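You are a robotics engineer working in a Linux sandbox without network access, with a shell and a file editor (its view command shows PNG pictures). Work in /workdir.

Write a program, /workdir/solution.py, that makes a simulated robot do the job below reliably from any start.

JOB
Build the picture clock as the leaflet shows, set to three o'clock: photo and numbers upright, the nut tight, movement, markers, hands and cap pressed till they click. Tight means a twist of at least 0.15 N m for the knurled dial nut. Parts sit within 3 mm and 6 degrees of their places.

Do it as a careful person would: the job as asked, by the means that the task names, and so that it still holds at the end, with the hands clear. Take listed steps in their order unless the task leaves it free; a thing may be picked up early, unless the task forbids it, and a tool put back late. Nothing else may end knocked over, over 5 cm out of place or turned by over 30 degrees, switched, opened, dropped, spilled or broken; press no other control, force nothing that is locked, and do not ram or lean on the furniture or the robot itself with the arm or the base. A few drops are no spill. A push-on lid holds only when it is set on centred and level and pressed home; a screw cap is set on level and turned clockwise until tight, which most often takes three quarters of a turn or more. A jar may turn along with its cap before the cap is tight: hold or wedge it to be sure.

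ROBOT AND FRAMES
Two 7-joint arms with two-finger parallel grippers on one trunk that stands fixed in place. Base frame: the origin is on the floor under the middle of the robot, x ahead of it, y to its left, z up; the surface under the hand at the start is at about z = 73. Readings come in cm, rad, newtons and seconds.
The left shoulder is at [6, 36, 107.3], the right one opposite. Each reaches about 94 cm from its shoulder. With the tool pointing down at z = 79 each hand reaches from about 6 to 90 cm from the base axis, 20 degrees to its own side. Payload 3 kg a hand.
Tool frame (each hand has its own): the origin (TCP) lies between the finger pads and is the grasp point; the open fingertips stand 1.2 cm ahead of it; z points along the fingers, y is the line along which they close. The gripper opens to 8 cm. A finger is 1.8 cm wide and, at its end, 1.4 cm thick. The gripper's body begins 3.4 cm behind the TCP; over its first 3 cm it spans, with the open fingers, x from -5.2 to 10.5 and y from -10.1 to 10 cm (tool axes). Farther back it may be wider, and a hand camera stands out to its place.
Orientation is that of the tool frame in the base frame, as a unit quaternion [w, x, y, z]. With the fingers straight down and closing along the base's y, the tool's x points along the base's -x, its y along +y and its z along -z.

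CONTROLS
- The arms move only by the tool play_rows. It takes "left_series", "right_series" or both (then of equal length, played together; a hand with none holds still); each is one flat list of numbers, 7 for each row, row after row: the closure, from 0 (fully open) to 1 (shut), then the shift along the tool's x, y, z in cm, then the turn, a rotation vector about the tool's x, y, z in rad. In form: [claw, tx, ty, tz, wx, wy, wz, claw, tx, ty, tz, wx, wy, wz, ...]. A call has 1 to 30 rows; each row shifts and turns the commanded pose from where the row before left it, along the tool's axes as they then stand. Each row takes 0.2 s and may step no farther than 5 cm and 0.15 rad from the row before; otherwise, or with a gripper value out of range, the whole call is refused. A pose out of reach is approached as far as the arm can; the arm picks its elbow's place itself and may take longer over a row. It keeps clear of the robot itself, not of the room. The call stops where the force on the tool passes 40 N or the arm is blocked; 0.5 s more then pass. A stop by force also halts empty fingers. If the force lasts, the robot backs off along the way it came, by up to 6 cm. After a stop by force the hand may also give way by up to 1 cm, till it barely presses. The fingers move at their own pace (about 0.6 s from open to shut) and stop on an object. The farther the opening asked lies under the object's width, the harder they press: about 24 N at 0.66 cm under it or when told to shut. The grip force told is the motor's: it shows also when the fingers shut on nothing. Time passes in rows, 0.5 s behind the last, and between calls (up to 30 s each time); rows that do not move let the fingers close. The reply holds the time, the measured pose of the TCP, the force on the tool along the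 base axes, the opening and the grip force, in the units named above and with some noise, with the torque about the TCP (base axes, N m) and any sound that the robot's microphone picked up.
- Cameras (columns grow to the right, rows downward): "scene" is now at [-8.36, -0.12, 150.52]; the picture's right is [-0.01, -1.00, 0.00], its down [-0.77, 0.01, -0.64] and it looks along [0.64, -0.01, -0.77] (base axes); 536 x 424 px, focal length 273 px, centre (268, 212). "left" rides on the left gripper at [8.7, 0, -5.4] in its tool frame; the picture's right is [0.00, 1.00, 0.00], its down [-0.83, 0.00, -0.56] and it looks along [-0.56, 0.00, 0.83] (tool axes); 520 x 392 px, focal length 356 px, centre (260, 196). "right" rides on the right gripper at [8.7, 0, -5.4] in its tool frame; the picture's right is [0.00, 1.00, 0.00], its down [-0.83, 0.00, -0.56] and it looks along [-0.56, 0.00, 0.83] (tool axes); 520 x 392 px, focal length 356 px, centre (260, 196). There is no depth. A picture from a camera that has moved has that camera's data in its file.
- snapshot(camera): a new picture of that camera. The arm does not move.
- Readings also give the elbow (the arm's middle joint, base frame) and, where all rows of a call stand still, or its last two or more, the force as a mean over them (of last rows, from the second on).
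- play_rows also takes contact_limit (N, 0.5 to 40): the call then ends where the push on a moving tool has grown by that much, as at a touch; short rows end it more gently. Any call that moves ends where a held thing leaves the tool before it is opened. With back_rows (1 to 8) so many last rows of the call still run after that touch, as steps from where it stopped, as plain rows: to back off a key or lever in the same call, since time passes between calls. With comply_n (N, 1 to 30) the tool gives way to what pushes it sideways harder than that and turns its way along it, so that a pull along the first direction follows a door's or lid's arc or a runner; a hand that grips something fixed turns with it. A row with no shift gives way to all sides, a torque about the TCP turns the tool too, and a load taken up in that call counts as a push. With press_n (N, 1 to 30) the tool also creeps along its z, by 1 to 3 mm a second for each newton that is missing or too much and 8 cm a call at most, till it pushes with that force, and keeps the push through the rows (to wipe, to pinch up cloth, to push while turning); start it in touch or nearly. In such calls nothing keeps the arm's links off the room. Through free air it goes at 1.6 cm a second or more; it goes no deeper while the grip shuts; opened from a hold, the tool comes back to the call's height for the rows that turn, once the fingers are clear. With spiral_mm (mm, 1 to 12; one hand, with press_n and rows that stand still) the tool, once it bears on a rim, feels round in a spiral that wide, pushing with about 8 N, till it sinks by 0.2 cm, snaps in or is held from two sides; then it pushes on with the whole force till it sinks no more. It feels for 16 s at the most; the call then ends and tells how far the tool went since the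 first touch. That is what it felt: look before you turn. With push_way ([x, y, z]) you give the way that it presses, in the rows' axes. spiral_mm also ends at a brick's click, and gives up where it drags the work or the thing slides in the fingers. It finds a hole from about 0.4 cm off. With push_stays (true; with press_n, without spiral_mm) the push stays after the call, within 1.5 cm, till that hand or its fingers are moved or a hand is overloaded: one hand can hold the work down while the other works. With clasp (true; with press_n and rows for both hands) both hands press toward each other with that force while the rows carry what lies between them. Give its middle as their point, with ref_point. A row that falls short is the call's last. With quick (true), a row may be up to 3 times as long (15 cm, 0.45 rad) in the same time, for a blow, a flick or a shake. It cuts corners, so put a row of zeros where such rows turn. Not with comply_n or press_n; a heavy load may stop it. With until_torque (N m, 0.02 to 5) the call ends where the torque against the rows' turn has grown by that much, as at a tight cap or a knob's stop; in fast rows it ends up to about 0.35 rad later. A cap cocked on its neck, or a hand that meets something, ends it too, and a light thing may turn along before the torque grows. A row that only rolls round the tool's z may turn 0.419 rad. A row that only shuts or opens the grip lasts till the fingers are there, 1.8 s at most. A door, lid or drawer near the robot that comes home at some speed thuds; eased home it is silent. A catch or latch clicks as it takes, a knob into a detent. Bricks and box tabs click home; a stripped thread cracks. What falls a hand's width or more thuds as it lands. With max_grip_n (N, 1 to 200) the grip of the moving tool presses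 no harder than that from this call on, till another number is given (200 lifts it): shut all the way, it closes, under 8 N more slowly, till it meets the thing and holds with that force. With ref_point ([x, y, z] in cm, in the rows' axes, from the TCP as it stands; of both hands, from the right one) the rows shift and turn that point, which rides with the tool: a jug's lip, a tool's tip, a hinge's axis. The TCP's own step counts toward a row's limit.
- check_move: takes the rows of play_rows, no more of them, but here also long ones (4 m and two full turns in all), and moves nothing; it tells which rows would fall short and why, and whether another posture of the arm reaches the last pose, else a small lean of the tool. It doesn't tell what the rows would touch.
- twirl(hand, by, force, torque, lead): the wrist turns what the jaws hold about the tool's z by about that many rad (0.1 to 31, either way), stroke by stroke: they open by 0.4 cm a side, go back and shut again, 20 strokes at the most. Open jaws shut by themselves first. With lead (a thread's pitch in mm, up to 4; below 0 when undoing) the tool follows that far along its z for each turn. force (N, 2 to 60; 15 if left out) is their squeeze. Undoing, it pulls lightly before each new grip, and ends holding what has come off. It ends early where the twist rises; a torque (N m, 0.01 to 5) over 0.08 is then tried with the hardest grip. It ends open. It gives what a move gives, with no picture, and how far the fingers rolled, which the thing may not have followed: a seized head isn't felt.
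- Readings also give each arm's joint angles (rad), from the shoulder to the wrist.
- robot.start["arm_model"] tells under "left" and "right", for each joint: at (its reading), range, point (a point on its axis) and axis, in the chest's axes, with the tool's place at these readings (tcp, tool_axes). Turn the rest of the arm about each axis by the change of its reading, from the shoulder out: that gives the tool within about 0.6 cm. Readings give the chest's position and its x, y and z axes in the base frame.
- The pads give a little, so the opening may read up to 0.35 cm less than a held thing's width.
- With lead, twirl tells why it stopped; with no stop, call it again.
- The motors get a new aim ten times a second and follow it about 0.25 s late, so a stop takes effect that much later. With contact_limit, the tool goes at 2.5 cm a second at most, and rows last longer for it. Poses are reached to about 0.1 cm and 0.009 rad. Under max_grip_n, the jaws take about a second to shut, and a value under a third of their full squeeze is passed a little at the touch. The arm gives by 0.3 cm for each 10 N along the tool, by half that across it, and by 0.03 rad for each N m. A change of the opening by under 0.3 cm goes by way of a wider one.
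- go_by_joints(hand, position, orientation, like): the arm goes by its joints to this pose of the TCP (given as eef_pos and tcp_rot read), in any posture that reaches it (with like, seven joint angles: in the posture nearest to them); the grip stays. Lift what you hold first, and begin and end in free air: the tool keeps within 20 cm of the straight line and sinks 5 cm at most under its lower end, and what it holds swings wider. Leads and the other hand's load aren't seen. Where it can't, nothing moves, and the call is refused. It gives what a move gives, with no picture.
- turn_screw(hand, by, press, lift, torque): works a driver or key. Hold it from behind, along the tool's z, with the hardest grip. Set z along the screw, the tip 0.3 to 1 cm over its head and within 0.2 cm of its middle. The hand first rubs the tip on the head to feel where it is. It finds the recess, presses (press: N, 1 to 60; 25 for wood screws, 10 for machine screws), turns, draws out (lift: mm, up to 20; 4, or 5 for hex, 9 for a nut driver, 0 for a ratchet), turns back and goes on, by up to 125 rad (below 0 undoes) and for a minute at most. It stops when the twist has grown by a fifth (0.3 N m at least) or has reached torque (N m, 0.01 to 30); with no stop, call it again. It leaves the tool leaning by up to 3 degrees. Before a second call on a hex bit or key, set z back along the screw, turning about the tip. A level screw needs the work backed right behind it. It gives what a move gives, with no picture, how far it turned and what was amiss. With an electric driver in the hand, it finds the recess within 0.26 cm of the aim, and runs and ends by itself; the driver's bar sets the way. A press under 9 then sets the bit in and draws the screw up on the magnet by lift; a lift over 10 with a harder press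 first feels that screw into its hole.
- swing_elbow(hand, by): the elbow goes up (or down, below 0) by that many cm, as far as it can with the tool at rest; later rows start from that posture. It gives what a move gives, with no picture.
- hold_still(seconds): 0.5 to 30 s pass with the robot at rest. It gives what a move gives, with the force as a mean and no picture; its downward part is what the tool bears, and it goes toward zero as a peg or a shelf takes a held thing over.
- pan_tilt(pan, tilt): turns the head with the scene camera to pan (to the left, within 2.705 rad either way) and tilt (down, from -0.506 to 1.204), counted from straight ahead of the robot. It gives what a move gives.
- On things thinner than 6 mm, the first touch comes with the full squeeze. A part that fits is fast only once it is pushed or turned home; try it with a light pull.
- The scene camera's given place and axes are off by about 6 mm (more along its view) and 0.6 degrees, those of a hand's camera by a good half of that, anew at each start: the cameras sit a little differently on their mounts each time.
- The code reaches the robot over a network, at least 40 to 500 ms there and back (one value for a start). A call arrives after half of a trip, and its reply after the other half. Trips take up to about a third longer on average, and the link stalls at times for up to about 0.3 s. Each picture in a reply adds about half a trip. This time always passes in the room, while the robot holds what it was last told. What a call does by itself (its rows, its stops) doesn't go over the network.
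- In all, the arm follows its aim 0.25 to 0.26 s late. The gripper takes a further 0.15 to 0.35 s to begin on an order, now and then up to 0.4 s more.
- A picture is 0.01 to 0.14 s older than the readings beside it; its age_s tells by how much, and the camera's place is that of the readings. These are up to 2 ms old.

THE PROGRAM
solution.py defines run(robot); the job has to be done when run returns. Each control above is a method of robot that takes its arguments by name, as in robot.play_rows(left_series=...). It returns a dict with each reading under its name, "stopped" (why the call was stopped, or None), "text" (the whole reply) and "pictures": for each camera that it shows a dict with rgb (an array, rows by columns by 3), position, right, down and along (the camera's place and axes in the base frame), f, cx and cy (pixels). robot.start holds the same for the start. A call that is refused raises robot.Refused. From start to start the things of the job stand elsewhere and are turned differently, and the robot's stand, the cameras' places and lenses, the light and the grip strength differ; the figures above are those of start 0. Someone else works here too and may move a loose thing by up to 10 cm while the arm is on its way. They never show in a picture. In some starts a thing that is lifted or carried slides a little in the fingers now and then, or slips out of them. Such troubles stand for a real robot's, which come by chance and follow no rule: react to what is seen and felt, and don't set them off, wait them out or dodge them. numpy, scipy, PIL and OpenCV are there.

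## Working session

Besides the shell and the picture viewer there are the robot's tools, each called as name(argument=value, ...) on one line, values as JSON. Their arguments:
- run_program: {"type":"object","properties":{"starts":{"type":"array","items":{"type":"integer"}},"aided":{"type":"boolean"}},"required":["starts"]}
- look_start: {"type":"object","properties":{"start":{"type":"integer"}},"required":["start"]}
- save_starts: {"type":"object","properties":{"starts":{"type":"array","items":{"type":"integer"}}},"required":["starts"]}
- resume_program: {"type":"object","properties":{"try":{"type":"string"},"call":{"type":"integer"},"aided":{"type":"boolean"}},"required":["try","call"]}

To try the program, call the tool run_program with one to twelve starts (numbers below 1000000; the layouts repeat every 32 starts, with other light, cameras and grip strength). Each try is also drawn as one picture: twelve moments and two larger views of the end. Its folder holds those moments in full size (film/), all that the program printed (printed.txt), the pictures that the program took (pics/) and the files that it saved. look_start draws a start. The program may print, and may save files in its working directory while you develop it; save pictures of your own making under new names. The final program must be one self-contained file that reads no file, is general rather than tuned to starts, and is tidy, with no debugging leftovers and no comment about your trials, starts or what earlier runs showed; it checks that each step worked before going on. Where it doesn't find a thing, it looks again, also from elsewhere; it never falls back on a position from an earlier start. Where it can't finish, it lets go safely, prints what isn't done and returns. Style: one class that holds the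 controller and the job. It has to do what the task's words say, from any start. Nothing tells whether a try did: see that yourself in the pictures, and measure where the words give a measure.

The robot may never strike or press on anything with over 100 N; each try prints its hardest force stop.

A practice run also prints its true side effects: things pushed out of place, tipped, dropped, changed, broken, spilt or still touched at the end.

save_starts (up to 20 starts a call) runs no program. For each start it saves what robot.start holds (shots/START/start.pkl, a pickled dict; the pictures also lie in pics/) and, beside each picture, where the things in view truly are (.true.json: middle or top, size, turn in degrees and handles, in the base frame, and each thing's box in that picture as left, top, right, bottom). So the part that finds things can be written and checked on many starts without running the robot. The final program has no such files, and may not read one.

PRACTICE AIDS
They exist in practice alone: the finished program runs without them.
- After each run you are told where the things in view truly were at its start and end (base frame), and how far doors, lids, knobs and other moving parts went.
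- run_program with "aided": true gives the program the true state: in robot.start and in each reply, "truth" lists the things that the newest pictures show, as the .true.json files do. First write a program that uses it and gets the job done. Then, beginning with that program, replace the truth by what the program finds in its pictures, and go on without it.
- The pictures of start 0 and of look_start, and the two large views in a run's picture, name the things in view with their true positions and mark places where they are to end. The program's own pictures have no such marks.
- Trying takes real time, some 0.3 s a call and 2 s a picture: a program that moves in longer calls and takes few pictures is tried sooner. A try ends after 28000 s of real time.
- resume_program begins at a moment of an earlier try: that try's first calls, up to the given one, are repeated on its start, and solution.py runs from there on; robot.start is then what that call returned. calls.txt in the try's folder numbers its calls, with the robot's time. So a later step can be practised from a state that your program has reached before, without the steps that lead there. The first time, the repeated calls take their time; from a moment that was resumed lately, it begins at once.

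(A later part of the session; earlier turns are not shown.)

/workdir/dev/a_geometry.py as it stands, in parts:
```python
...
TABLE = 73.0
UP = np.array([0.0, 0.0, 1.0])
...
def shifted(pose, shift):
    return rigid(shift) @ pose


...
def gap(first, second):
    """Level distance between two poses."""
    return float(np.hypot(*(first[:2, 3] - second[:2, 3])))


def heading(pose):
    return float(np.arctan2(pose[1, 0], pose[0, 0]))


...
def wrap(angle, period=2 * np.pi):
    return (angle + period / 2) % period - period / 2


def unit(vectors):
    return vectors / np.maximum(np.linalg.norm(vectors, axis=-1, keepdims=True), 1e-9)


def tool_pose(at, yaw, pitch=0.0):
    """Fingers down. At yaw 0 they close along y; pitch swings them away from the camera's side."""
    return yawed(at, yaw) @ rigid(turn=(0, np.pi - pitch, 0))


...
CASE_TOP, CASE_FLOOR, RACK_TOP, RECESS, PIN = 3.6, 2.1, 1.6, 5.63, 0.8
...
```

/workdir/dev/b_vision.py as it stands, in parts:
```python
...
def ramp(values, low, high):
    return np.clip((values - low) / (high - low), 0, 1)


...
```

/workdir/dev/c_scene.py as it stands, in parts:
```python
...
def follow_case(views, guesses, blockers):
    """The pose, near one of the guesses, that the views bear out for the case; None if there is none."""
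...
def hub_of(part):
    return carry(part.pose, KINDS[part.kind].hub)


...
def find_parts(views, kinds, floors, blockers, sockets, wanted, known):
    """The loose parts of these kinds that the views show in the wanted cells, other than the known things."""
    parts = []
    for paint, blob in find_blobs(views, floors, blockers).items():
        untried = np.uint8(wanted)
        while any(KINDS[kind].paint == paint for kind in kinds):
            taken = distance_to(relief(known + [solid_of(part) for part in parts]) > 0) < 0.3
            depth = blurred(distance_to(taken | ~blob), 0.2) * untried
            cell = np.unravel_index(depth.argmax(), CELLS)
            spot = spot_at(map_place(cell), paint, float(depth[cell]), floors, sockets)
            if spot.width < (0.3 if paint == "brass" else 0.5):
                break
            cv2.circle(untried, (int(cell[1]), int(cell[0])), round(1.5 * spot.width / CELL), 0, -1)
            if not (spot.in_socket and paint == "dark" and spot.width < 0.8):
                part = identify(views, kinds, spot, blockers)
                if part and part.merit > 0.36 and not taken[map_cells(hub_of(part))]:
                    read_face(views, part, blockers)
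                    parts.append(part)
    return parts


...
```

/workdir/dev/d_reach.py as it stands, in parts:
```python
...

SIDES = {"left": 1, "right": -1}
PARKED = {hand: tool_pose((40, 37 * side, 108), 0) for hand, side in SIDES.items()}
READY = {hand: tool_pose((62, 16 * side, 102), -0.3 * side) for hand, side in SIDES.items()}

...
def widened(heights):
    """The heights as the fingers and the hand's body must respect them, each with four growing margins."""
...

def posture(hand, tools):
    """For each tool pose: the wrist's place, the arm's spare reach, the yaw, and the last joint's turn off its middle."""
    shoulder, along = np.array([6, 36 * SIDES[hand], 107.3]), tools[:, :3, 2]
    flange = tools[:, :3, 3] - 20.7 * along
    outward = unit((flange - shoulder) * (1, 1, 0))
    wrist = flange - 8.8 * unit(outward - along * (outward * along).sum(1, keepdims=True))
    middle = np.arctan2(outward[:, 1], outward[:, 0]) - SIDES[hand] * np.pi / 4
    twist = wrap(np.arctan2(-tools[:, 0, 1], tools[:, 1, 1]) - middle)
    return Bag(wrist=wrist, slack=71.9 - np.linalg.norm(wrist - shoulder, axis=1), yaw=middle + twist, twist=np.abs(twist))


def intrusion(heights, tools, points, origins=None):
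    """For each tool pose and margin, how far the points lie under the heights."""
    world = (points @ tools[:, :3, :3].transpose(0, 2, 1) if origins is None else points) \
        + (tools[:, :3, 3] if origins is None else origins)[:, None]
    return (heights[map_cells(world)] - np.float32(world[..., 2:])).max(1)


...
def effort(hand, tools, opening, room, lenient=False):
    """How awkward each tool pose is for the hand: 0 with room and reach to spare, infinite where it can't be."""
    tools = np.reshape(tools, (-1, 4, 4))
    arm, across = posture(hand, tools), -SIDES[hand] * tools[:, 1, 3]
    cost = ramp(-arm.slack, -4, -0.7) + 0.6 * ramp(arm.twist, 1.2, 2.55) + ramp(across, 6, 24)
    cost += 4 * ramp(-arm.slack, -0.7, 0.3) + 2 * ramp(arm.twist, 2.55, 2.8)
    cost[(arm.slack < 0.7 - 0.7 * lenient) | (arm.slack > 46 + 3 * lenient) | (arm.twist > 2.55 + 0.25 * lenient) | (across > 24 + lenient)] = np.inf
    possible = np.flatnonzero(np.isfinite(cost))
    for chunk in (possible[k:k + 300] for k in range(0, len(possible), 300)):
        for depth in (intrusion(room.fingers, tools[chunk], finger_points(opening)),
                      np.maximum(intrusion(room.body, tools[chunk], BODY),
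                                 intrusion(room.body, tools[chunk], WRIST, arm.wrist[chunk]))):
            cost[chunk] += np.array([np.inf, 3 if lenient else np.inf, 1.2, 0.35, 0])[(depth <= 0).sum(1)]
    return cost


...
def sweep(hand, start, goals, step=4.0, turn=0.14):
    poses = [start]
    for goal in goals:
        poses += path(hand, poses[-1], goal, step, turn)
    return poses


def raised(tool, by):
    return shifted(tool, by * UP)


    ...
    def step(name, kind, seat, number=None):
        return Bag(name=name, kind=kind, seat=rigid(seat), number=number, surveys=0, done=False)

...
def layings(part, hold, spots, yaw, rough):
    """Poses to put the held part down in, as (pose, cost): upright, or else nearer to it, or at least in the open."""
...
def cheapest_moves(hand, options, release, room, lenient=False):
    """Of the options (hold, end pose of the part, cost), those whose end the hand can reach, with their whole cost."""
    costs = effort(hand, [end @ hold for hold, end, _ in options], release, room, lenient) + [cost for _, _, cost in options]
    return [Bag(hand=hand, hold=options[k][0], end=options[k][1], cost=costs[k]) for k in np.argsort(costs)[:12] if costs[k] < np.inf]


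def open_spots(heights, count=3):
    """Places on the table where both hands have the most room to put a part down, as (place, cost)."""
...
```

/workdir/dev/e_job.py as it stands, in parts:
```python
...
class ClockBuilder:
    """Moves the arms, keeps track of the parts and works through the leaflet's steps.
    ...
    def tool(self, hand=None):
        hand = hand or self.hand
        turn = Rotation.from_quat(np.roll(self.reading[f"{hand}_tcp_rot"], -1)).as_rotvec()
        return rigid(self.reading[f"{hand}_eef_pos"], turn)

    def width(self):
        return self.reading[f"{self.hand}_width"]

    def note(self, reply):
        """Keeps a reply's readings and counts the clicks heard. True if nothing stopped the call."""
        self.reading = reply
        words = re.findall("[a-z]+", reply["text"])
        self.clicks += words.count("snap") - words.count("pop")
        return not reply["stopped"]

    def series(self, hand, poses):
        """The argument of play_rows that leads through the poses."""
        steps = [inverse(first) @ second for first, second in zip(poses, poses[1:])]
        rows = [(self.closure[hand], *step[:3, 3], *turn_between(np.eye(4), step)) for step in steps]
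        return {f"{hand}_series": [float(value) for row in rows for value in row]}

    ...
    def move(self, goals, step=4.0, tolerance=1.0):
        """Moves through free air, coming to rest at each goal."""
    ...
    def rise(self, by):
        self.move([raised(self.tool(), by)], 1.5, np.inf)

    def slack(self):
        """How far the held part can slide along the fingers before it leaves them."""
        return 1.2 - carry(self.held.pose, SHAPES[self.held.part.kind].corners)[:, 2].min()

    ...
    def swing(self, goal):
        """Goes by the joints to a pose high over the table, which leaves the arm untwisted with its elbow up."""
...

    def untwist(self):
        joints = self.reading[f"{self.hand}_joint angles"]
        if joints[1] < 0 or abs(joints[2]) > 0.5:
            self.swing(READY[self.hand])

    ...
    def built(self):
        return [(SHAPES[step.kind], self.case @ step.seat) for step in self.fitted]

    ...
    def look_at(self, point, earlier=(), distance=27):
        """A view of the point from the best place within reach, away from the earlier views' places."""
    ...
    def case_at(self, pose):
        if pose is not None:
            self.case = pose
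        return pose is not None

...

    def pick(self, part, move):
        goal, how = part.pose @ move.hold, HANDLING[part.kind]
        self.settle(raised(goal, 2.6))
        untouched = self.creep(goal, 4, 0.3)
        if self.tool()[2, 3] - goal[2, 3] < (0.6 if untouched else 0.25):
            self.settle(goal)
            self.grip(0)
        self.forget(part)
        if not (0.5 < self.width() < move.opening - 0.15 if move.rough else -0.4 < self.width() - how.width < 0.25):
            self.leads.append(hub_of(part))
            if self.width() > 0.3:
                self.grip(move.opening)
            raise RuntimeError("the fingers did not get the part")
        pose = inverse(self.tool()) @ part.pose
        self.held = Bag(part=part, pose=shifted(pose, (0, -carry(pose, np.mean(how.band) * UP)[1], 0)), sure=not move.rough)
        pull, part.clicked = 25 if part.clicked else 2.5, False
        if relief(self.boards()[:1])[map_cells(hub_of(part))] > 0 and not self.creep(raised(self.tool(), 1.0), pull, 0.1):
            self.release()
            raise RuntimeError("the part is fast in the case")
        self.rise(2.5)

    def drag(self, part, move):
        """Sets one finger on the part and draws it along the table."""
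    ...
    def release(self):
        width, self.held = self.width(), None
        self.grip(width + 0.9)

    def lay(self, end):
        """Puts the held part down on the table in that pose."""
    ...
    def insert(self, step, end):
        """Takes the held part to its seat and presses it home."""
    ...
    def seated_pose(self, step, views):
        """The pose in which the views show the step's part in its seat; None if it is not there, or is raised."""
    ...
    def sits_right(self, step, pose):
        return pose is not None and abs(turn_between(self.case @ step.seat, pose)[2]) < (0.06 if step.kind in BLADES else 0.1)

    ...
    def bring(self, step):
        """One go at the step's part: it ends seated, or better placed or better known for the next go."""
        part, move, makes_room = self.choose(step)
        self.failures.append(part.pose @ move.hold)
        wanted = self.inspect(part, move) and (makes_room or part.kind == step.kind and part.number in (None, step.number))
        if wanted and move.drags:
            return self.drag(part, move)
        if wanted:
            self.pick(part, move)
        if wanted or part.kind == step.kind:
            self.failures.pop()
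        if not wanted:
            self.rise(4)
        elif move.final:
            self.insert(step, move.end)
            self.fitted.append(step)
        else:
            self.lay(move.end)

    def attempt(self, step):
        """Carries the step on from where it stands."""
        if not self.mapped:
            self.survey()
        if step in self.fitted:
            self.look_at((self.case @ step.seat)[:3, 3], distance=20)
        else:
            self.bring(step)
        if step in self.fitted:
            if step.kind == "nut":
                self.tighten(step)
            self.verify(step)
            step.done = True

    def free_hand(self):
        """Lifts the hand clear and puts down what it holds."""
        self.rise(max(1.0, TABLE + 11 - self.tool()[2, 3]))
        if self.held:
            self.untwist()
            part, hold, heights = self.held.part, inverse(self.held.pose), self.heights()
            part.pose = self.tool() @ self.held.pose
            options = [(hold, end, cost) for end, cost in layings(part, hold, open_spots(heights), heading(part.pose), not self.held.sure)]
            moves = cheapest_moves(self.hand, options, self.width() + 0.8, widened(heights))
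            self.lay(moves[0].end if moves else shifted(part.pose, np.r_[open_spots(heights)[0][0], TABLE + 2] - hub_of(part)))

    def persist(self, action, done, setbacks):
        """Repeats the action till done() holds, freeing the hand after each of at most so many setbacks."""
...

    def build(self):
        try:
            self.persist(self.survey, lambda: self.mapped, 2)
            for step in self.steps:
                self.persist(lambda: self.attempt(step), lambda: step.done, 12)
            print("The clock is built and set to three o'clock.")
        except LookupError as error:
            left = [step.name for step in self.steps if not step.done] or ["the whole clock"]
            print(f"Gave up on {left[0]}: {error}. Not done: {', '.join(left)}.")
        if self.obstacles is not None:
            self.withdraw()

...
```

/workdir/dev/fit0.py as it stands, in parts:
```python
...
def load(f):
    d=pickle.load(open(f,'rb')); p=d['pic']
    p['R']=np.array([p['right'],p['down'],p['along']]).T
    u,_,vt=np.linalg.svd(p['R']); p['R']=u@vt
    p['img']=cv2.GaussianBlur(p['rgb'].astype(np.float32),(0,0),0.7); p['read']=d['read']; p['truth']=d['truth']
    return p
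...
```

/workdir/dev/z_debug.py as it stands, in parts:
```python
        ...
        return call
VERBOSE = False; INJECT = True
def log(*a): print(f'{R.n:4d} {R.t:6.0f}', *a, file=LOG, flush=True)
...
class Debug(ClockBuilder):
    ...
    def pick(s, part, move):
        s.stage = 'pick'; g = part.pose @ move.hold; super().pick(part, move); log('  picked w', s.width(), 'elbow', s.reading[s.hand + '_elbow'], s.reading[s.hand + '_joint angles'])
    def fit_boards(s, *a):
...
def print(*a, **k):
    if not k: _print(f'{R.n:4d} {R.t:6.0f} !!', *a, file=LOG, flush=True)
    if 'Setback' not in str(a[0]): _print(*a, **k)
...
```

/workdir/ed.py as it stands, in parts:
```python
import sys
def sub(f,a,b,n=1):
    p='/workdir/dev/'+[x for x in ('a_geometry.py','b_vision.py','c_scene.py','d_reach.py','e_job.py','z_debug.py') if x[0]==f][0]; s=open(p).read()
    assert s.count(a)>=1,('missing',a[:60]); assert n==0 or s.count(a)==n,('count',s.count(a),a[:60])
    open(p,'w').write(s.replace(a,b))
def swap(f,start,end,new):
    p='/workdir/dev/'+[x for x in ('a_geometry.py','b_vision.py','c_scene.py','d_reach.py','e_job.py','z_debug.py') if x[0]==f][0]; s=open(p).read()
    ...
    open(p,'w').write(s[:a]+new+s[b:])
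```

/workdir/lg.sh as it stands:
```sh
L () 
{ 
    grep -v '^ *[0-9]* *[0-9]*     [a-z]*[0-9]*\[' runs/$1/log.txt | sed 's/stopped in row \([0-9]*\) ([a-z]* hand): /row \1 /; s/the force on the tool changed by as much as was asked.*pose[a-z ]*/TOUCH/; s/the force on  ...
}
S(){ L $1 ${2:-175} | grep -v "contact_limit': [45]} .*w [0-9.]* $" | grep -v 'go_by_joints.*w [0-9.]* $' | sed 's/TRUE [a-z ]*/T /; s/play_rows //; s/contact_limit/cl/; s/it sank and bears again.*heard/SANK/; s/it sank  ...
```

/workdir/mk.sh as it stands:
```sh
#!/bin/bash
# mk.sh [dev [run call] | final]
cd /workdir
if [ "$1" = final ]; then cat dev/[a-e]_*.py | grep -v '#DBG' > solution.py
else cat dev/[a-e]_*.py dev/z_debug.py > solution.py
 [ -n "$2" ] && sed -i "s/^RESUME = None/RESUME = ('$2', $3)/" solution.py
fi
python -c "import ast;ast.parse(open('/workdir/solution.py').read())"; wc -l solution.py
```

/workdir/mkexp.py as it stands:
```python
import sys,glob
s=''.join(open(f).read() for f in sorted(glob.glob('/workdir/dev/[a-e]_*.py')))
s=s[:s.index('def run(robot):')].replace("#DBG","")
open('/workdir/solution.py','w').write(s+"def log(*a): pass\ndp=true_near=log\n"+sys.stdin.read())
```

```bash
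cd /workdir; . lg.sh; S 029_start130 210 | grep -v "go_by_joints\|fits \|calib\|  case \|  hold \|verify\|home True\|cl.: 3\|picked" | head -120
```

```text
   0      0 SURVEY
  71    107 STEP movement real 315 cpu 49
  74    117   choose movement[88.14 -39.92 h3.6 l0.0] m0.80 right    final cost 1.5 open 2.4 [87.95 -39.89 76.44 y169 p20] -> [68.00 -2.81 76.94 y75 p20]
  76    122   inspect None movement[88.09 -39.95 h3.8 l0.0] m0.03 d[-0.05 -0.02  0.  ] r[0.   0.   0.14] T [97.3, -37.0, 76.1] y13.0 t0
  76    122 !! Setback: the part is not where it was
  76    122 FREE
  77    124 STEP movement real 326 cpu 51
  77    124   search [ 88.14 -40.65  73.8 ]
  83    133     new ['movement[96.98 -36.38 h102.2 l0.0] m0.50'] gone []
  86    153   choose movement[96.98 -36.38 h102.2 l0.0] m0.50 right ROOM DRAG  aside cost 4.7 open 8.0 [95.06 -40.13 80.85 y149 p46] -> [87.33 -38.06 80.85 y149 p46]
  90    162   inspect True movement[96.83 -36.74 h102.3 l0.0] m0.41 d[-0.15 -0.36  0.  ] r[0.   0.   0.07] T [97.3, -37.0, 76.1] y13.0 t0
  94    168     {'cl': 2} pos [94.9, -40.49, 80.5] F [-0.2, 0.2, -0.5] w 8.0 
  95    169 STEP movement real 373 cpu 67
  95    169   search [ 93.72 -35.37  73.8 ]
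  96    169   check_move right hand would fall short: row 1, 2, 3, 4 (row 1: the arm is stretched; short by 1.0 cm and 0.279 rad; another posture of the arm reaches the last pose)
  97    169   check_move right hand would fall short: row 1, 2, 3, 4 (row 1: the arm is stretched; short by 0.7 cm and 0.175 rad; another posture of the arm reaches the last pose)
  98    169   check_move right hand would fall short: row 1, 2, 3 (row 1: the arm is stretched; short by 0.5 cm and 0.14 rad; another posture of the arm reaches the last pose)
  99    169   check_move right hand would fall short: row 1, 2, 3 (row 1: the arm is stretched; short by 1.1 cm and 0.227 rad; another posture of the arm reaches the last pose)
 100    169   check_move right hand would fall short: row 1, 2, 3, 4 (row 1: the arm is stretched; short by 1.4 cm and 0.297 rad; another posture of the arm reaches the last pose)
 101    169   check_move right hand would fall short: row 1, 2, 3, 4 (row 1: the arm is stretched; short by 1.0 cm and 0.279 rad; another posture of the arm reaches the last pose)
 102    169   check_move right hand would fall short: row 1, 2, 3, 4 (row 1: the arm is stretched; short by 0.7 cm and 0.175 rad; another posture of the arm reaches the last pose)
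 103    169   check_move right hand would fall short: row 1, 2, 3 (row 1: the arm is stretched; short by 0.5 cm and 0.14 rad; another posture of the arm reaches the last pose)
 104    169   check_move right hand would fall short: row 1, 2, 3 (row 1: the arm is stretched; short by 1.1 cm and 0.227 rad; another posture of the arm reaches the last pose)
 105    169   check_move right hand would fall short: row 1, 2, 3, 4 (row 1: the arm is stretched; short by 1.4 cm and 0.297 rad; another posture of the arm reaches the last pose)
 105    169     new [] gone []
 105    169   search [79.  -3.6]
 106    169   check_move right hand would fall short: row 2, 3 (row 2: the arm is stretched; short by 3.0 cm and 0.122 rad; another posture of the arm reaches the last pose)
 107    169   check_move right hand would fall short: row 1, 2, 3, 4, 5 (row 1: the arm is stretched; short by 3.4 cm and 0.297 rad; another posture of the arm reaches the last pose)
 113    182     new [] gone []
 113    182   search [32.6 43.6]
 124    204     new [] gone []
 124    204   search [32.6 25.2]
 134    222     new [] gone []
 134    222   search [32.4  8.2]
 144    243     new [] gone []
 144    243 SURVEY
 220    372   choose movement[97.30 -36.47 h13.0 l0.0] m0.75 right ROOM DRAG  aside cost 7.0 open 8.0 [94.86 -41.05 80.85 y149 p46] -> [87.13 -38.98 80.85 y149 p46]
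 224    380   inspect True movement[97.05 -36.32 h12.8 l0.0] m0.79 d[-0.25  0.15  0.  ] r[ 0.    0.   -0.16] T [97.3, -37.0, 76.1] y13.0 t0
 228    387     {'cl': 2} pos [94.62, -40.9, 80.51] F [0.1, 0.7, 0.7] w 8.0 row 11 TOUCH
 229    392     {'press_n': 4} pos [87.21, -38.99, 80.21] F [1.3, -1.5, 5.4] w 8.0 
 230    393 STEP movement real 567 cpu 116
 230    393   search [ 93.47 -36.04  73.8 ]
 231    393   check_move right hand would fall short: row 2, 3 (row 2: the arm is stretched; short by 0.4 cm and 0.157 rad; another posture of the arm reaches the last pose)
 232    393   check_move right hand would fall short: row 3 (row 3: the arm is stretched; short by 1.0 cm and 0.367 rad; another posture of the arm reaches the last pose)
 238    402     new ['movement[89.53 -34.29 h28.5 l0.0] m0.74'] gone []
 239    402   choose movement[89.53 -34.29 h28.5 l0.0] m0.74 right    final cost 2.1 open 2.4 [89.33 -34.28 76.44 y179 p20] -> [68.05 -2.83 76.94 y60 p20]
 244    416   inspect True movement[89.39 -34.30 h28.1 l0.0] m0.85 d[-0.13 -0.01  0.  ] r[ 0.    0.   -0.36] T [89.8, -34.9, 76.1] y28.0 t0
 264    447     {'press_n': 20, 'spiral_mm': 2.5} pos [68.23, -2.63, 76.86] F [-0.7, -0.1, 0.4] w 1.12 row 3 SANK: snap
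 267    450 STEP photo real 614 cpu 121
 268    450   choose photo0[53.25 -22.95 h-70.8 l0.0] m0.82 right    final cost 0.4 open 4.6 [53.25 -22.95 74.77 y94 p-0] -> [67.97 -3.00 77.07 y75 p-0]
 272    458   inspect True photo0[53.24 -22.94 h-70.7 l0.0] m0.86 d[-0.02  0.01  0.  ] r[0.   0.   0.18] T [53.3, -22.9, 73.7] y-71.0 t0
 291    486     {'press_n': 10, 'spiral_mm': 2.5} pos [67.94, -3.12, 77.05] F [0.1, 0.5, 1.0] w 3.27 row 3 SANK
 294    490 STEP nut real 647 cpu 125
 295    490   choose nut[78.21 -21.35 h-1.3 l0.0] m0.67 right    final cost 0.1 open 3.8 [78.21 -21.35 74.40 y44 p-0] -> [67.92 -3.02 78.10 y60 p-0]
 299    497   inspect True nut[78.23 -21.36 h-1.3 l0.0] m0.84 d[ 0.02 -0.01  0.  ] r[0. 0. 0.] T [78.3, -21.3, 73.4] y69.0 t0
 324    596     twirl {'by': 20, 'force': 25, 'torque': 0.25, 'lead': 0.2} pos [67.88, -3.04, 77.93] F [-0.4, -0.7, -0.5] w 3.98 
 324    596       ['fingers rolled: 18.675']
 330    608     {'until_torque': 0.2} pos [67.92, -3.0, 78.17] F [0.1, 0.3, -0.3] w 2.47 
 335    681     twirl {'by': 20, 'force': 25, 'torque': 0.25, 'lead': 0.2} pos [67.8, -3.13, 78.02] F [-0.2, -0.4, 0.2] w 3.9 
 335    681       ['fingers rolled: 18.675']
 341    693     {'until_torque': 0.2} pos [67.92, -2.96, 78.13] F [0.1, 0.1, 0.0] w 2.44 row 7 the torque grew by the amount asked; the commanded pose is now the measured one
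 344    696 STEP tile 9 real 818 cpu 129
 348    703   choose tile9[79.65 16.21 h164.5 l0.0] m0.64 left    aside cost 2.6 open 3.8 [79.45 16.26 75.28 y-16 p-0] -> [43.81 0.05 75.28 y-16 p-0]
 352    708   inspect True tile9[79.70 16.28 h164.3 l0.0] m0.83 d[0.05 0.07 0.  ] r[ 0.   0.  -0.2] T [79.7, 16.2, 73.8] y164.0 t0
 357    716   lay [44.00 0.00 h164.5 l0.0]
 363    726     {'cl': 2} pos [43.84, 0.03, 75.27] F [-0.9, 0.2, 0.5] w 2.47 row 8 TOUCH
 366    730 STEP tile 9 real 846 cpu 131
 367    730   choose tile9[44.10 0.03 h164.4 l0.0] m0.83 left    final cost 0.0 open 3.8 [44.10 0.03 75.28 y-106 p-0] -> [67.78 4.69 78.08 y0 p-0]
 371    737   inspect True tile9[43.97 0.05 h164.5 l0.0] m0.85 d[-0.13  0.02  0.  ] r[0.   0.   0.05] T [44.0, 0.0, 73.8] y165.0 t0
 389    762     {'press_n': 12, 'spiral_mm': 2.5} pos [67.87, 4.74, 78.11] F [1.9, -0.8, 1.1] w 2.48 row 3 SANK: snap
 392    765 STEP tile 6 real 876 cpu 133
 393    765   choose tile6[47.78 16.50 h150.4 l0.0] m0.66 left    final cost 0.1 open 3.8 [47.78 16.50 75.28 y-120 p-0] -> [60.01 -3.05 78.08 y0 p-0]
 397    773   inspect True tile6[47.80 16.55 h150.3 l0.0] m0.84 d[0.02 0.05 0.  ] r[ 0.    0.   -0.06] T [47.8, 16.5, 73.8] y150.0 t0
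 414    798     {'press_n': 12, 'spiral_mm': 2.5} pos [59.93, -3.11, 78.11] F [0.6, -0.3, -0.3] w 2.5 row 3 SANK: snap
 417    801 STEP tile 3 real 912 cpu 136
 421    809   choose tile3[41.82 10.08 h24.1 l0.0] m0.72 right    final cost 0.2 open 3.8 [41.82 10.08 75.28 y114 p-0] -> [67.76 -10.86 78.08 y0 p-0]
 425    816   inspect True tile3[41.82 10.08 h24.3 l0.0] m0.81 d[0. 0. 0.] r[0.   0.   0.23] T [41.9, 10.1, 73.8] y24.0 t0
 442    840     {'press_n': 12, 'spiral_mm': 2.5} pos [67.69, -10.89, 78.09] F [0.0, 0.5, -0.2] w 2.5 row 3 SANK: snap
 445    843 STEP tile 12 real 947 cpu 139
 446    843   choose tile12[65.09 10.31 73.44 h25.6 l48.7] m0.55 right    aside cost 6.2 open 3.1 [65.49 9.46 74.48 y116 p9] -> [43.96 -0.02 74.58 y26 p49]
 450    851   inspect True tile12[65.06 10.30 73.44 h26.2 l48.7] m0.85 d[-0.03 -0.01  0.  ] r[-0.   -0.    0.63] T [65.4, 9.8, 73.9] y26.0 t48
 457    861   lay [44.00 0.00 73.18 h-64.4 l8.6]
 463    872     {'cl': 2} pos [44.03, 0.08, 74.54] F [0.1, 0.8, 0.0] w 2.54 row 9 TOUCH
 466    876 STEP tile 12 real 972 cpu 141
 467    876   choose tile12[43.85 -0.01 h-64.6 l0.0] m0.85 right    final cost 0.2 open 3.8 [43.85 -0.01 75.28 y25 p-0] -> [75.47 -3.13 78.08 y-0 p-0]
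 471    882   inspect True tile12[43.89 0.05 h-63.9 l0.0] m0.87 d[0.04 0.05 0.  ] r[0.   0.   0.75] T [44.0, 0.1, 73.8] y-64.0 t0
 490    908     {'press_n': 12, 'spiral_mm': 2.5} pos [75.32, -3.06, 78.08] F [1.6, -0.3, 0.0] w 2.49 row 3 SANK: snap
 493    911 STEP stud 1 real 1001 cpu 143
 497    920   choose stud[44.67 25.82 h-2.9 l0.0] m0.65 left    aside cost 1.5 open 2.8 [44.67 25.82 75.28 y-3 p-0] -> [44.00 0.00 75.28 y-33 p-0]
 501    926   inspect True stud[44.70 25.91 h-2.9 l0.0] m0.75 d[0.03 0.08 0.  ] r[0. 0. 0.] T [44.7, 25.9, 73.8] y-56.0 t0
 508    935   lay [44.00 0.00 h-32.9 l0.0]
 514    944     {'cl': 2} pos [43.94, 0.04, 75.27] F [0.5, 0.1, -0.8] w 1.44 row 9 TOUCH
 517    947 STEP stud 1 real 1028 cpu 146
 521    957   choose stud[43.97 0.07 h-32.8 l0.0] m0.75 right    final cost 0.1 open 2.8 [43.97 0.07 75.28 y27 p-0] -> [72.06 -10.88 78.08 y15 p-0]
 525    962   inspect True stud[43.85 0.05 h-32.8 l0.0] m0.68 d[-0.13 -0.02  0.  ] r[0. 0. 0.] T [43.9, 0.1, 73.8] y-86.0 t0
 540    984     {'press_n': 12, 'spiral_mm': 2.5} pos [71.98, -10.88, 78.08] F [-0.6, 0.2, 0.9] w 1.44 row 3 SANK: snap
 543    987 STEP stud 2 real 1060 cpu 150
 547    997   choose stud[42.81 15.84 h1.4 l0.0] m0.62 left    final cost 0.4 open 2.8 [42.81 15.84 75.28 y-104 p-0] -> [62.99 -10.88 78.08 y-150 p-0]
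 551   1003   inspect True stud[42.76 15.88 h1.4 l0.0] m0.83 d[-0.05  0.05  0.  ] r[0. 0. 0.] T [42.8, 15.9, 73.8] y-4.0 t0
 569   1028     {'press_n': 12, 'spiral_mm': 2.5} pos [62.96, -10.84, 78.13] F [1.5, -1.3, -0.1] w 1.46 row 3 SANK: sn
 572   1031 STEP stud 3 real 1094 cpu 155
 573   1031   choose stud[78.10 23.61 h-0.7 l0.0] m0.62 left    aside cost 1.6 open 2.8 [78.10 23.61 75.28 y-1 p-0] -> [44.00 0.00 75.28 y-31 p-0]
 577   1041   inspect True stud[78.07 23.68 h-0.7 l0.0] m0.81 d[-0.02  0.08  0.  ] r[0. 0. 0.] T [78.1, 23.6, 73.8] y159.0 t0
 586   1052   lay [44.00 0.00 h-30.7 l0.0]
 592   1062     {'cl': 2} pos [43.81, -0.02, 75.34] F [0.1, -0.1, 0.0] w 1.41 row 9 TOUCH
 595   1066 STEP stud 3 real 1120 cpu 158
 599   1076   choose stud[43.87 -0.03 h-31.2 l0.0] m0.81 right    final cost 0.5 open 2.8 [43.87 -0.03 75.28 y59 p-0] -> [75.29 -7.57 78.08 y-0 p-0]
 603   1081   inspect True stud[43.80 -0.08 h-31.2 l0.0] m0.79 d[-0.07 -0.05  0.  ] r[0. 0. 0.] T [43.8, -0.1, 73.8] y129.0 t0
 623   1107     {'press_n': 12, 'spiral_mm': 2.5} pos [75.22, -7.53, 77.88] F [0.0, -0.2, 0.7] w 1.45 row 3 SANK: snap
 626   1110 STEP stud 4 real 1157 cpu 162
 630   1120   choose stud[77.21 12.07 h-2.2 l0.0] m0.62 left    final cost 0.2 open 2.8 [77.21 12.07 75.28 y-17 p-0] -> [59.66 -7.54 78.08 y-120 p-0]
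 634   1125   inspect True stud[77.23 12.15 h-2.2 l0.0] m0.81 d[0.02 0.08 0.  ] r[0. 0. 0.] T [77.2, 12.1, 73.8] y170.0 t0
 653   1151     {'press_n': 12, 'spiral_mm': 2.5} pos [59.7, -7.54, 78.04] F [-0.1, -0.1, -0.2] w 1.45 row 3 SANK: sna
 656   1154 STEP stud 5 real 1193 cpu 166
 657   1154   choose stud[47.72 21.23 h-3.9 l0.0] m0.61 left    final cost 0.9 open 2.8 [47.72 21.23 75.28 y-19 p-0] -> [75.32 1.50 78.08 y-135 p-0]
 661   1163   inspect True stud[47.78 21.33 h-3.9 l0.0] m0.76 d[0.06 0.1  0.  ] r[0. 0. 0.] T [47.7, 21.3, 73.8] y-23.0 t0
 681   1190 STEP stud 6 real 1225 cpu 171
 682   1190   choose stud[55.81 32.52 h1.1 l0.0] m0.53 left    final cost 3.1 open 2.8 [55.62 32.46 75.58 y16 p-34] -> [59.71 1.76 78.38 y-90 p-34]
 686   1201   inspect True stud[55.84 32.55 h1.1 l0.0] m0.58 d[0.03 0.04 0.  ] r[0. 0. 0.] T [55.8, 32.5, 73.8] y1.0 t0
 706   1228     {'press_n': 12, 'spiral_mm': 2.5} pos [59.73, 1.82, 78.56] F [0.1, -0.3, 0.7] w 1.48 row 3 SANK: snap
```

```bash
cd /workdir; python - <<'E'
import pickle
s=pickle.load(open('/workdir/shots/0/start.pkl','rb'))
m=s['arm_model']['right']
print({k:v for k,v in m.items() if k!='joints'} if isinstance(m,dict) else m)
for j in (m.get('joints') or []): print(j)
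E
python mkexp.py <<'E'
def run(robot):
    b = ClockBuilder(robot); b.hand = 'right'
    b.note(robot.go_by_joints(hand='left', position=[40,37,108], orientation=[0,0,1,0]))
    b.swing(READY['right'])
    for x in (24, 27, 30):
        for y in (-48, -36, -26, -16):
            out = np.arctan2(y + 36, x - 6); res = ''
            for pitch in (0, 0.2, 0.35, 0.5, 0.65, 0.8):
                g = tool_pose((x, y, 74.5), out, pitch)
                poses = sweep('right', b.tool(), [raised(g, 7), g], 100, 1.0)
                t = robot.check_move(**b.series('right', poses))['text']
                res += f" {'OK' if 'every row' in t else '--'}{posture('right', g[None]).slack[0]:.0f}"
            print(x, y, res)
E
```

```text
{'at': [0.17942, -0.06754, 0.0857, 2.35602, 0.00768, 0.85294, 0.25953], 'range': [[-2.86234, 2.86234], [-1.72788, 1.72788], [-2.86234, 2.86234], [0.10472, 3.03687], [-2.86234, 2.86234], [-0.57596, 3.12414], [-3.64774, 2.07694]], 'point': [[6.0, -36.0, 0.0], [6.0, -36.0, 0.0], [3.9, -36.38, 31.53], [11.85, -34.22, 32.08], [45.02, -25.33, 13.03], [45.02, -25.33, 13.03], [53.53, -23.07, 2.33]], 'axis': [[0.0, 0.0, 1.0], [-0.1785, 0.9839, 0.0], [-0.0663, -0.012, 0.9977], [-0.2619, 0.9651, -0.0058], [0.7278, 0.1936, -0.6579], [-0.257, 0.9664, 0.0], [-0.0001, 0.0, -1.0]], 'slides': [False, False, False, False, False, False, False], 'tcp': [53.53, -23.07, -7.67], 'tool_axes': [[-1.0, -0.0004, 0.0001], [-0.0004, 1.0, 0.0], [-0.0001, 0.0, -1.0]]}
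```

run_program(starts=[144], aided=true)

```text
start 144: the program ran to its end; ended at 12 s after 74 calls; force stops 0; side effects: none; picture: runs/034_start144/film.png
truly, at the start (base frame, cm): square clock case middle [60.3, -23.4, 74.8], turned -91.0 degrees; lake photo dial middle [74.8, -58.3, 73.7], turned -112.0 degrees; clock movement middle [60.0, -50.3, 76.1], turned -152.0 degrees; knurled dial nut middle [34.0, -32.6, 73.4], turned 24.0 degrees; number twelve tile middle [49.0, 10.4, 73.8], turned 5.0 degrees; number three tile middle [44.8, 0.5, 73.8], turned -72.0 degrees; number six tile middle [43.0, -21.4, 73.8], turned -162.0 degrees; number nine tile middle [74.0, 12.7, 73.8], turned 2.0 degrees; round hour stud middle [79.5, -11.7, 73.8], turned -13.0 degrees; round hour stud middle [61.4, -9.5, 73.8], turned 127.0 degrees; round hour stud middle [84.1, 11.5, 73.8], turned -173.0 degrees; round hour stud middle [53.6, -9.2, 73.8], turned 94.0 degrees; round hour stud middle [78.4, 9.4, 73.8], turned -128.0 degrees; round hour stud middle [73.5, -2.6, 73.8], turned 116.0 degrees; short hour hand middle [37.0, -38.5, 73.4], turned -1.0 degrees; long minute hand middle [75.8, -39.9, 73.4], turned -8.0 degrees
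truly, at the end (base frame, cm): square clock case middle [60.3, -23.4, 74.8], turned -91.0 degrees; lake photo dial middle [74.8, -58.3, 73.7], turned -112.0 degrees; clock movement middle [60.0, -50.3, 76.1], turned -152.0 degrees; knurled dial nut middle [34.0, -32.6, 73.4], turned 24.0 degrees; number twelve tile middle [49.0, 10.4, 73.8], turned 5.0 degrees; number three tile middle [44.8, 0.5, 73.8], turned -72.0 degrees; number six tile middle [43.0, -21.4, 73.8], turned -162.0 degrees; number nine tile middle [74.0, 12.7, 73.8], turned 2.0 degrees; round hour stud middle [79.5, -11.7, 73.8], turned -13.0 degrees; round hour stud middle [61.4, -9.5, 73.8], turned 127.0 degrees; round hour stud middle [84.1, 11.5, 73.8], turned -173.0 degrees; round hour stud middle [53.6, -9.2, 73.8], turned 94.0 degrees; round hour stud middle [78.4, 9.4, 73.8], turned -128.0 degrees; round hour stud middle [73.5, -2.6, 73.8], turned 116.0 degrees; short hour hand middle [37.0, -38.5, 73.4], turned -1.0 degrees; long minute hand middle [75.8, -39.9, 73.4], turned -8.0 degrees
24 -48  --54 --55 --54 --53 --50 --47
24 -36  --57 --57 --55 --53 --50 --47
24 -26  --55 --56 --55 --53 --50 --47
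24 -16  OK50 OK52 OK52 --51 --49 --47
27 -48  --52 --54 --53 --52 --50 --47
27 -36  --55 --55 --55 --53 --50 --47
27 -26  --53 --54 --54 --52 --50 --47
27 -16  OK48 OK50 OK51 --50 --48 --46
30 -48  OK50 OK52 --52 --51 --49 --47
30 -36  --52 OK54 --53 --52 --50 --47
30 -26  OK51 OK52 --52 --51 --49 --47
30 -16  OK46 OK49 OK49 OK49 --47 --45
```

```bash
cd /workdir; sed -i 's/for pitch in (0, 0.2, 0.35, 0.5, 0.65, 0.8):/for pitch in (0, -0.2, -0.35, -0.5, -0.65, -0.8):/; s/for x in (24, 27, 30):/for x in (24, 27, 30, 35, 42):/' solution.py; grep -c "for pitch in (0, -0.2, -0.35, -0.5, -0.65, -0.8)" solution.py
```

```text
1
```

run_program(starts=[144], aided=true)

```text
start 144: the program ran to its end; ended at 15 s after 122 calls; force stops 0; side effects: none; picture: runs/035_start144/film.png
truly, at the start (base frame, cm): square clock case middle [60.3, -23.4, 74.8], turned -91.0 degrees; lake photo dial middle [74.8, -58.3, 73.7], turned -112.0 degrees; clock movement middle [60.0, -50.3, 76.1], turned -152.0 degrees; knurled dial nut middle [34.0, -32.6, 73.4], turned 24.0 degrees; number twelve tile middle [49.0, 10.4, 73.8], turned 5.0 degrees; number three tile middle [44.8, 0.5, 73.8], turned -72.0 degrees; number six tile middle [43.0, -21.4, 73.8], turned -162.0 degrees; number nine tile middle [74.0, 12.7, 73.8], turned 2.0 degrees; round hour stud middle [79.5, -11.7, 73.8], turned -13.0 degrees; round hour stud middle [61.4, -9.5, 73.8], turned 127.0 degrees; round hour stud middle [84.1, 11.5, 73.8], turned -173.0 degrees; round hour stud middle [53.6, -9.2, 73.8], turned 94.0 degrees; round hour stud middle [78.4, 9.4, 73.8], turned -128.0 degrees; round hour stud middle [73.5, -2.6, 73.8], turned 116.0 degrees; short hour hand middle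 [37.0, -38.5, 73.4], turned -1.0 degrees; long minute hand middle [75.8, -39.9, 73.4], turned -8.0 degrees
truly, at the end (base frame, cm): square clock case middle [60.3, -23.4, 74.8], turned -91.0 degrees; lake photo dial middle [74.8, -58.3, 73.7], turned -112.0 degrees; clock movement middle [60.0, -50.3, 76.1], turned -152.0 degrees; knurled dial nut middle [34.0, -32.6, 73.4], turned 24.0 degrees; number twelve tile middle [49.0, 10.4, 73.8], turned 5.0 degrees; number three tile middle [44.8, 0.5, 73.8], turned -72.0 degrees; number six tile middle [43.0, -21.4, 73.8], turned -162.0 degrees; number nine tile middle [74.0, 12.7, 73.8], turned 2.0 degrees; round hour stud middle [79.5, -11.7, 73.8], turned -13.0 degrees; round hour stud middle [61.4, -9.5, 73.8], turned 127.0 degrees; round hour stud middle [84.1, 11.5, 73.8], turned -173.0 degrees; round hour stud middle [53.6, -9.2, 73.8], turned 94.0 degrees; round hour stud middle [78.4, 9.4, 73.8], turned -128.0 degrees; round hour stud middle [73.5, -2.6, 73.8], turned 116.0 degrees; short hour hand middle [37.0, -38.5, 73.4], turned -1.0 degrees; long minute hand middle [75.8, -39.9, 73.4], turned -8.0 degrees
24 -48  --54 OK52 OK49 OK46 OK43 OK39
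24 -36  --57 --55 OK52 OK49 OK46 OK43
24 -26  --55 --53 OK50 OK47 OK44 OK40
24 -16  OK50 OK47 OK44 OK41 OK38 OK34
27 -48  --52 OK49 OK47 OK44 OK40 OK37
27 -36  --55 OK52 OK50 OK46 OK43 OK40
27 -26  --53 OK50 OK48 OK44 OK41 OK38
27 -16  OK48 OK45 OK42 OK39 OK36 OK32
30 -48  OK50 OK47 OK44 OK41 OK38 OK34
30 -36  --52 OK50 OK47 OK44 OK40 OK37
30 -26  OK51 OK48 OK45 OK42 OK39 OK35
30 -16  OK46 OK43 OK40 OK37 OK34 OK30
35 -48  OK46 OK43 OK40 OK37 OK33 OK30
35 -36  OK48 OK45 OK42 OK39 OK36 OK32
35 -26  OK47 OK44 OK41 OK37 OK34 OK31
35 -16  OK43 OK39 OK36 OK33 OK30 OK26
42 -48  OK40 OK37 OK34 OK30 OK27 OK24
42 -36  OK42 OK39 OK36 OK32 OK29 OK26
42 -26  OK41 OK37 OK34 OK31 OK28 OK24
42 -16  OK37 OK34 OK31 OK27 OK24 OK21
```

```bash
cd /workdir; python - <<'E'
from ed import *
swap('d','def posture(hand, tools):','def intrusion(','''def posture(hand, tools):
    """For each tool pose: the wrist's place and bend, the arm's spare reach, the yaw, and the last joint's turn off its middle."""
    shoulder, along = np.array([6, 36 * SIDES[hand], 107.3]), tools[:, :3, 2]
    flange = tools[:, :3, 3] - 20.7 * along
    outward = unit((flange - shoulder) * (1, 1, 0))
    wrist = flange - 8.8 * unit(outward - along * (outward * along).sum(1, keepdims=True))
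    span = np.linalg.norm(wrist - shoulder, axis=1)
    forearm_dip = (np.arccos(np.clip((FOREARM ** 2 + span ** 2 - UPPER_ARM ** 2) / (2 * FOREARM * span), -1, 1))
                   - np.arcsin((wrist - shoulder)[:, 2] / span) + 0.21)
    middle = np.arctan2(outward[:, 1], outward[:, 0]) - SIDES[hand] * np.pi / 4
    twist = wrap(np.arctan2(-tools[:, 0, 1], tools[:, 1, 1]) - middle)
    return Bag(wrist=wrist, bend=np.arccos(np.clip((outward * along).sum(1), -1, 1)) - forearm_dip,
               slack=UPPER_ARM + FOREARM - span, yaw=middle + twist, twist=np.abs(twist))


''')
sub('d','SIDES = {"left": 1, "right": -1}\n','SIDES = {"left": 1, "right": -1}\nUPPER_ARM, FOREARM = 32.65, 39.25\n')
sub('d','+ 2 * ramp(arm.twist, 2.55, 2.8)\n','+ 2 * ramp(arm.twist, 2.55, 2.8) + 3 * ramp(-arm.bend, 0.3, 0.6)\n')
sub('e','''        if joints[1] < 0 or abs(joints[2]) > 0.5:''','''        if joints[1] < 0 or abs(joints[2]) > 0.5 or joints[3] < 1.0:''')
sub('e','''    def untwist(self):
''','''    def untwist(self):
        """Gives the arm a good posture again if it is twisted or stretched."""
''')
sub('e','''            part.pose = self.tool() @ self.held.pose
            options = [(hold, end, cost) for end, cost in layings(part, hold, open_spots(heights), heading(part.pose), not self.held.sure)]
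            moves = cheapest_moves(self.hand, options, self.width() + 0.8, widened(heights))
            self.lay(moves[0].end if moves else shifted(part.pose, np.r_[open_spots(heights)[0][0], TABLE + 2] - hub_of(part)))''','''            part.pose, spots = self.tool() @ self.held.pose, open_spots(heights, self.held.tries + 3)[-3:]
            self.held.tries += 1
            options = [(hold, end, cost) for end, cost in layings(part, hold, spots, heading(part.pose), not self.held.sure)]
            moves = cheapest_moves(self.hand, options, self.width() + 0.8, widened(heights))
            self.lay(moves[0].end if moves else shifted(part.pose, np.r_[spots[0][0], TABLE + 2] - hub_of(part)))''')
sub('e','sure=not move.rough)','sure=not move.rough, tries=0)')
sub('c','''                if part and part.merit > 0.36 and not''','''                if part and part.merit > (0.52 if paint == "dark" and spot.floor > TABLE + CASE_FLOOR else 0.36) and not''')
sub('e','''    def pick(self, part, move):
''','''    def pick(self, part, move):
        """Pinches the part and lifts it. False if it turns out to be fast in the case."""
''')
sub('e','''            self.release()
            raise RuntimeError("the part is fast in the case")
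        self.rise(2.5)
''','''            self.release()
            return False
        self.rise(2.5)
        return True
''')
swap('e','''        if wanted:
            self.pick(part, move)''','    def attempt(self','''        if wanted and not self.pick(part, move):
            if part.kind == step.kind and gap(part.pose, self.case @ step.seat) < 0.5:
                return self.fitted.append(step)
            raise RuntimeError("the part is fast in the case")
        if wanted or part.kind == step.kind:
            self.failures.pop()
        if not wanted:
            self.rise(4)
        elif move.final:
            self.insert(step, move.end)
            self.fitted.append(step)
        else:
            self.lay(move.end)

''')
sub('z',"super().pick(part, move); log('  picked w', s.width(), 'elbow', s.reading[s.hand + '_elbow'], s.reading[s.hand + '_joint angles'])","r = super().pick(part, move); log('  picked w', r, s.width(), 'bend', posture(s.hand, s.tool()[None]).bend, s.reading[s.hand + '_joint angles']); return r")
sub('e','''            print("The clock is built and set to three o'clock.")
''','''            self.review()
''')
sub('e','''    def build(self):''','''    def review(self):
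        """Looks over the finished clock from three sides and tells whether all that shows is still in its seat."""
        views = []
        self.persist(lambda: views.extend(self.look_at(self.case[:3, 3] + 4 * UP, views, 24)), lambda: len(views) > 2, 3)
        self.case_at(follow_case(views, [(self.case, 0.25)], self.built()))
        amiss = [step.name for step in self.steps[3:] if not self.sits_right(step, self.seated_pose(step, views))]
        print(f"Not seen in its seat at the end: {', '.join(amiss)}." if amiss else "The clock is built and set to three o'clock.")

    def build(self):''')
sub('e','''or ["the whole clock"]''','''or ["the last look" if self.steps else "the whole clock"]''')
sub('z','INJECT = True','INJECT = False')
E
./mk.sh dev
```

```text
2030 solution.py
```

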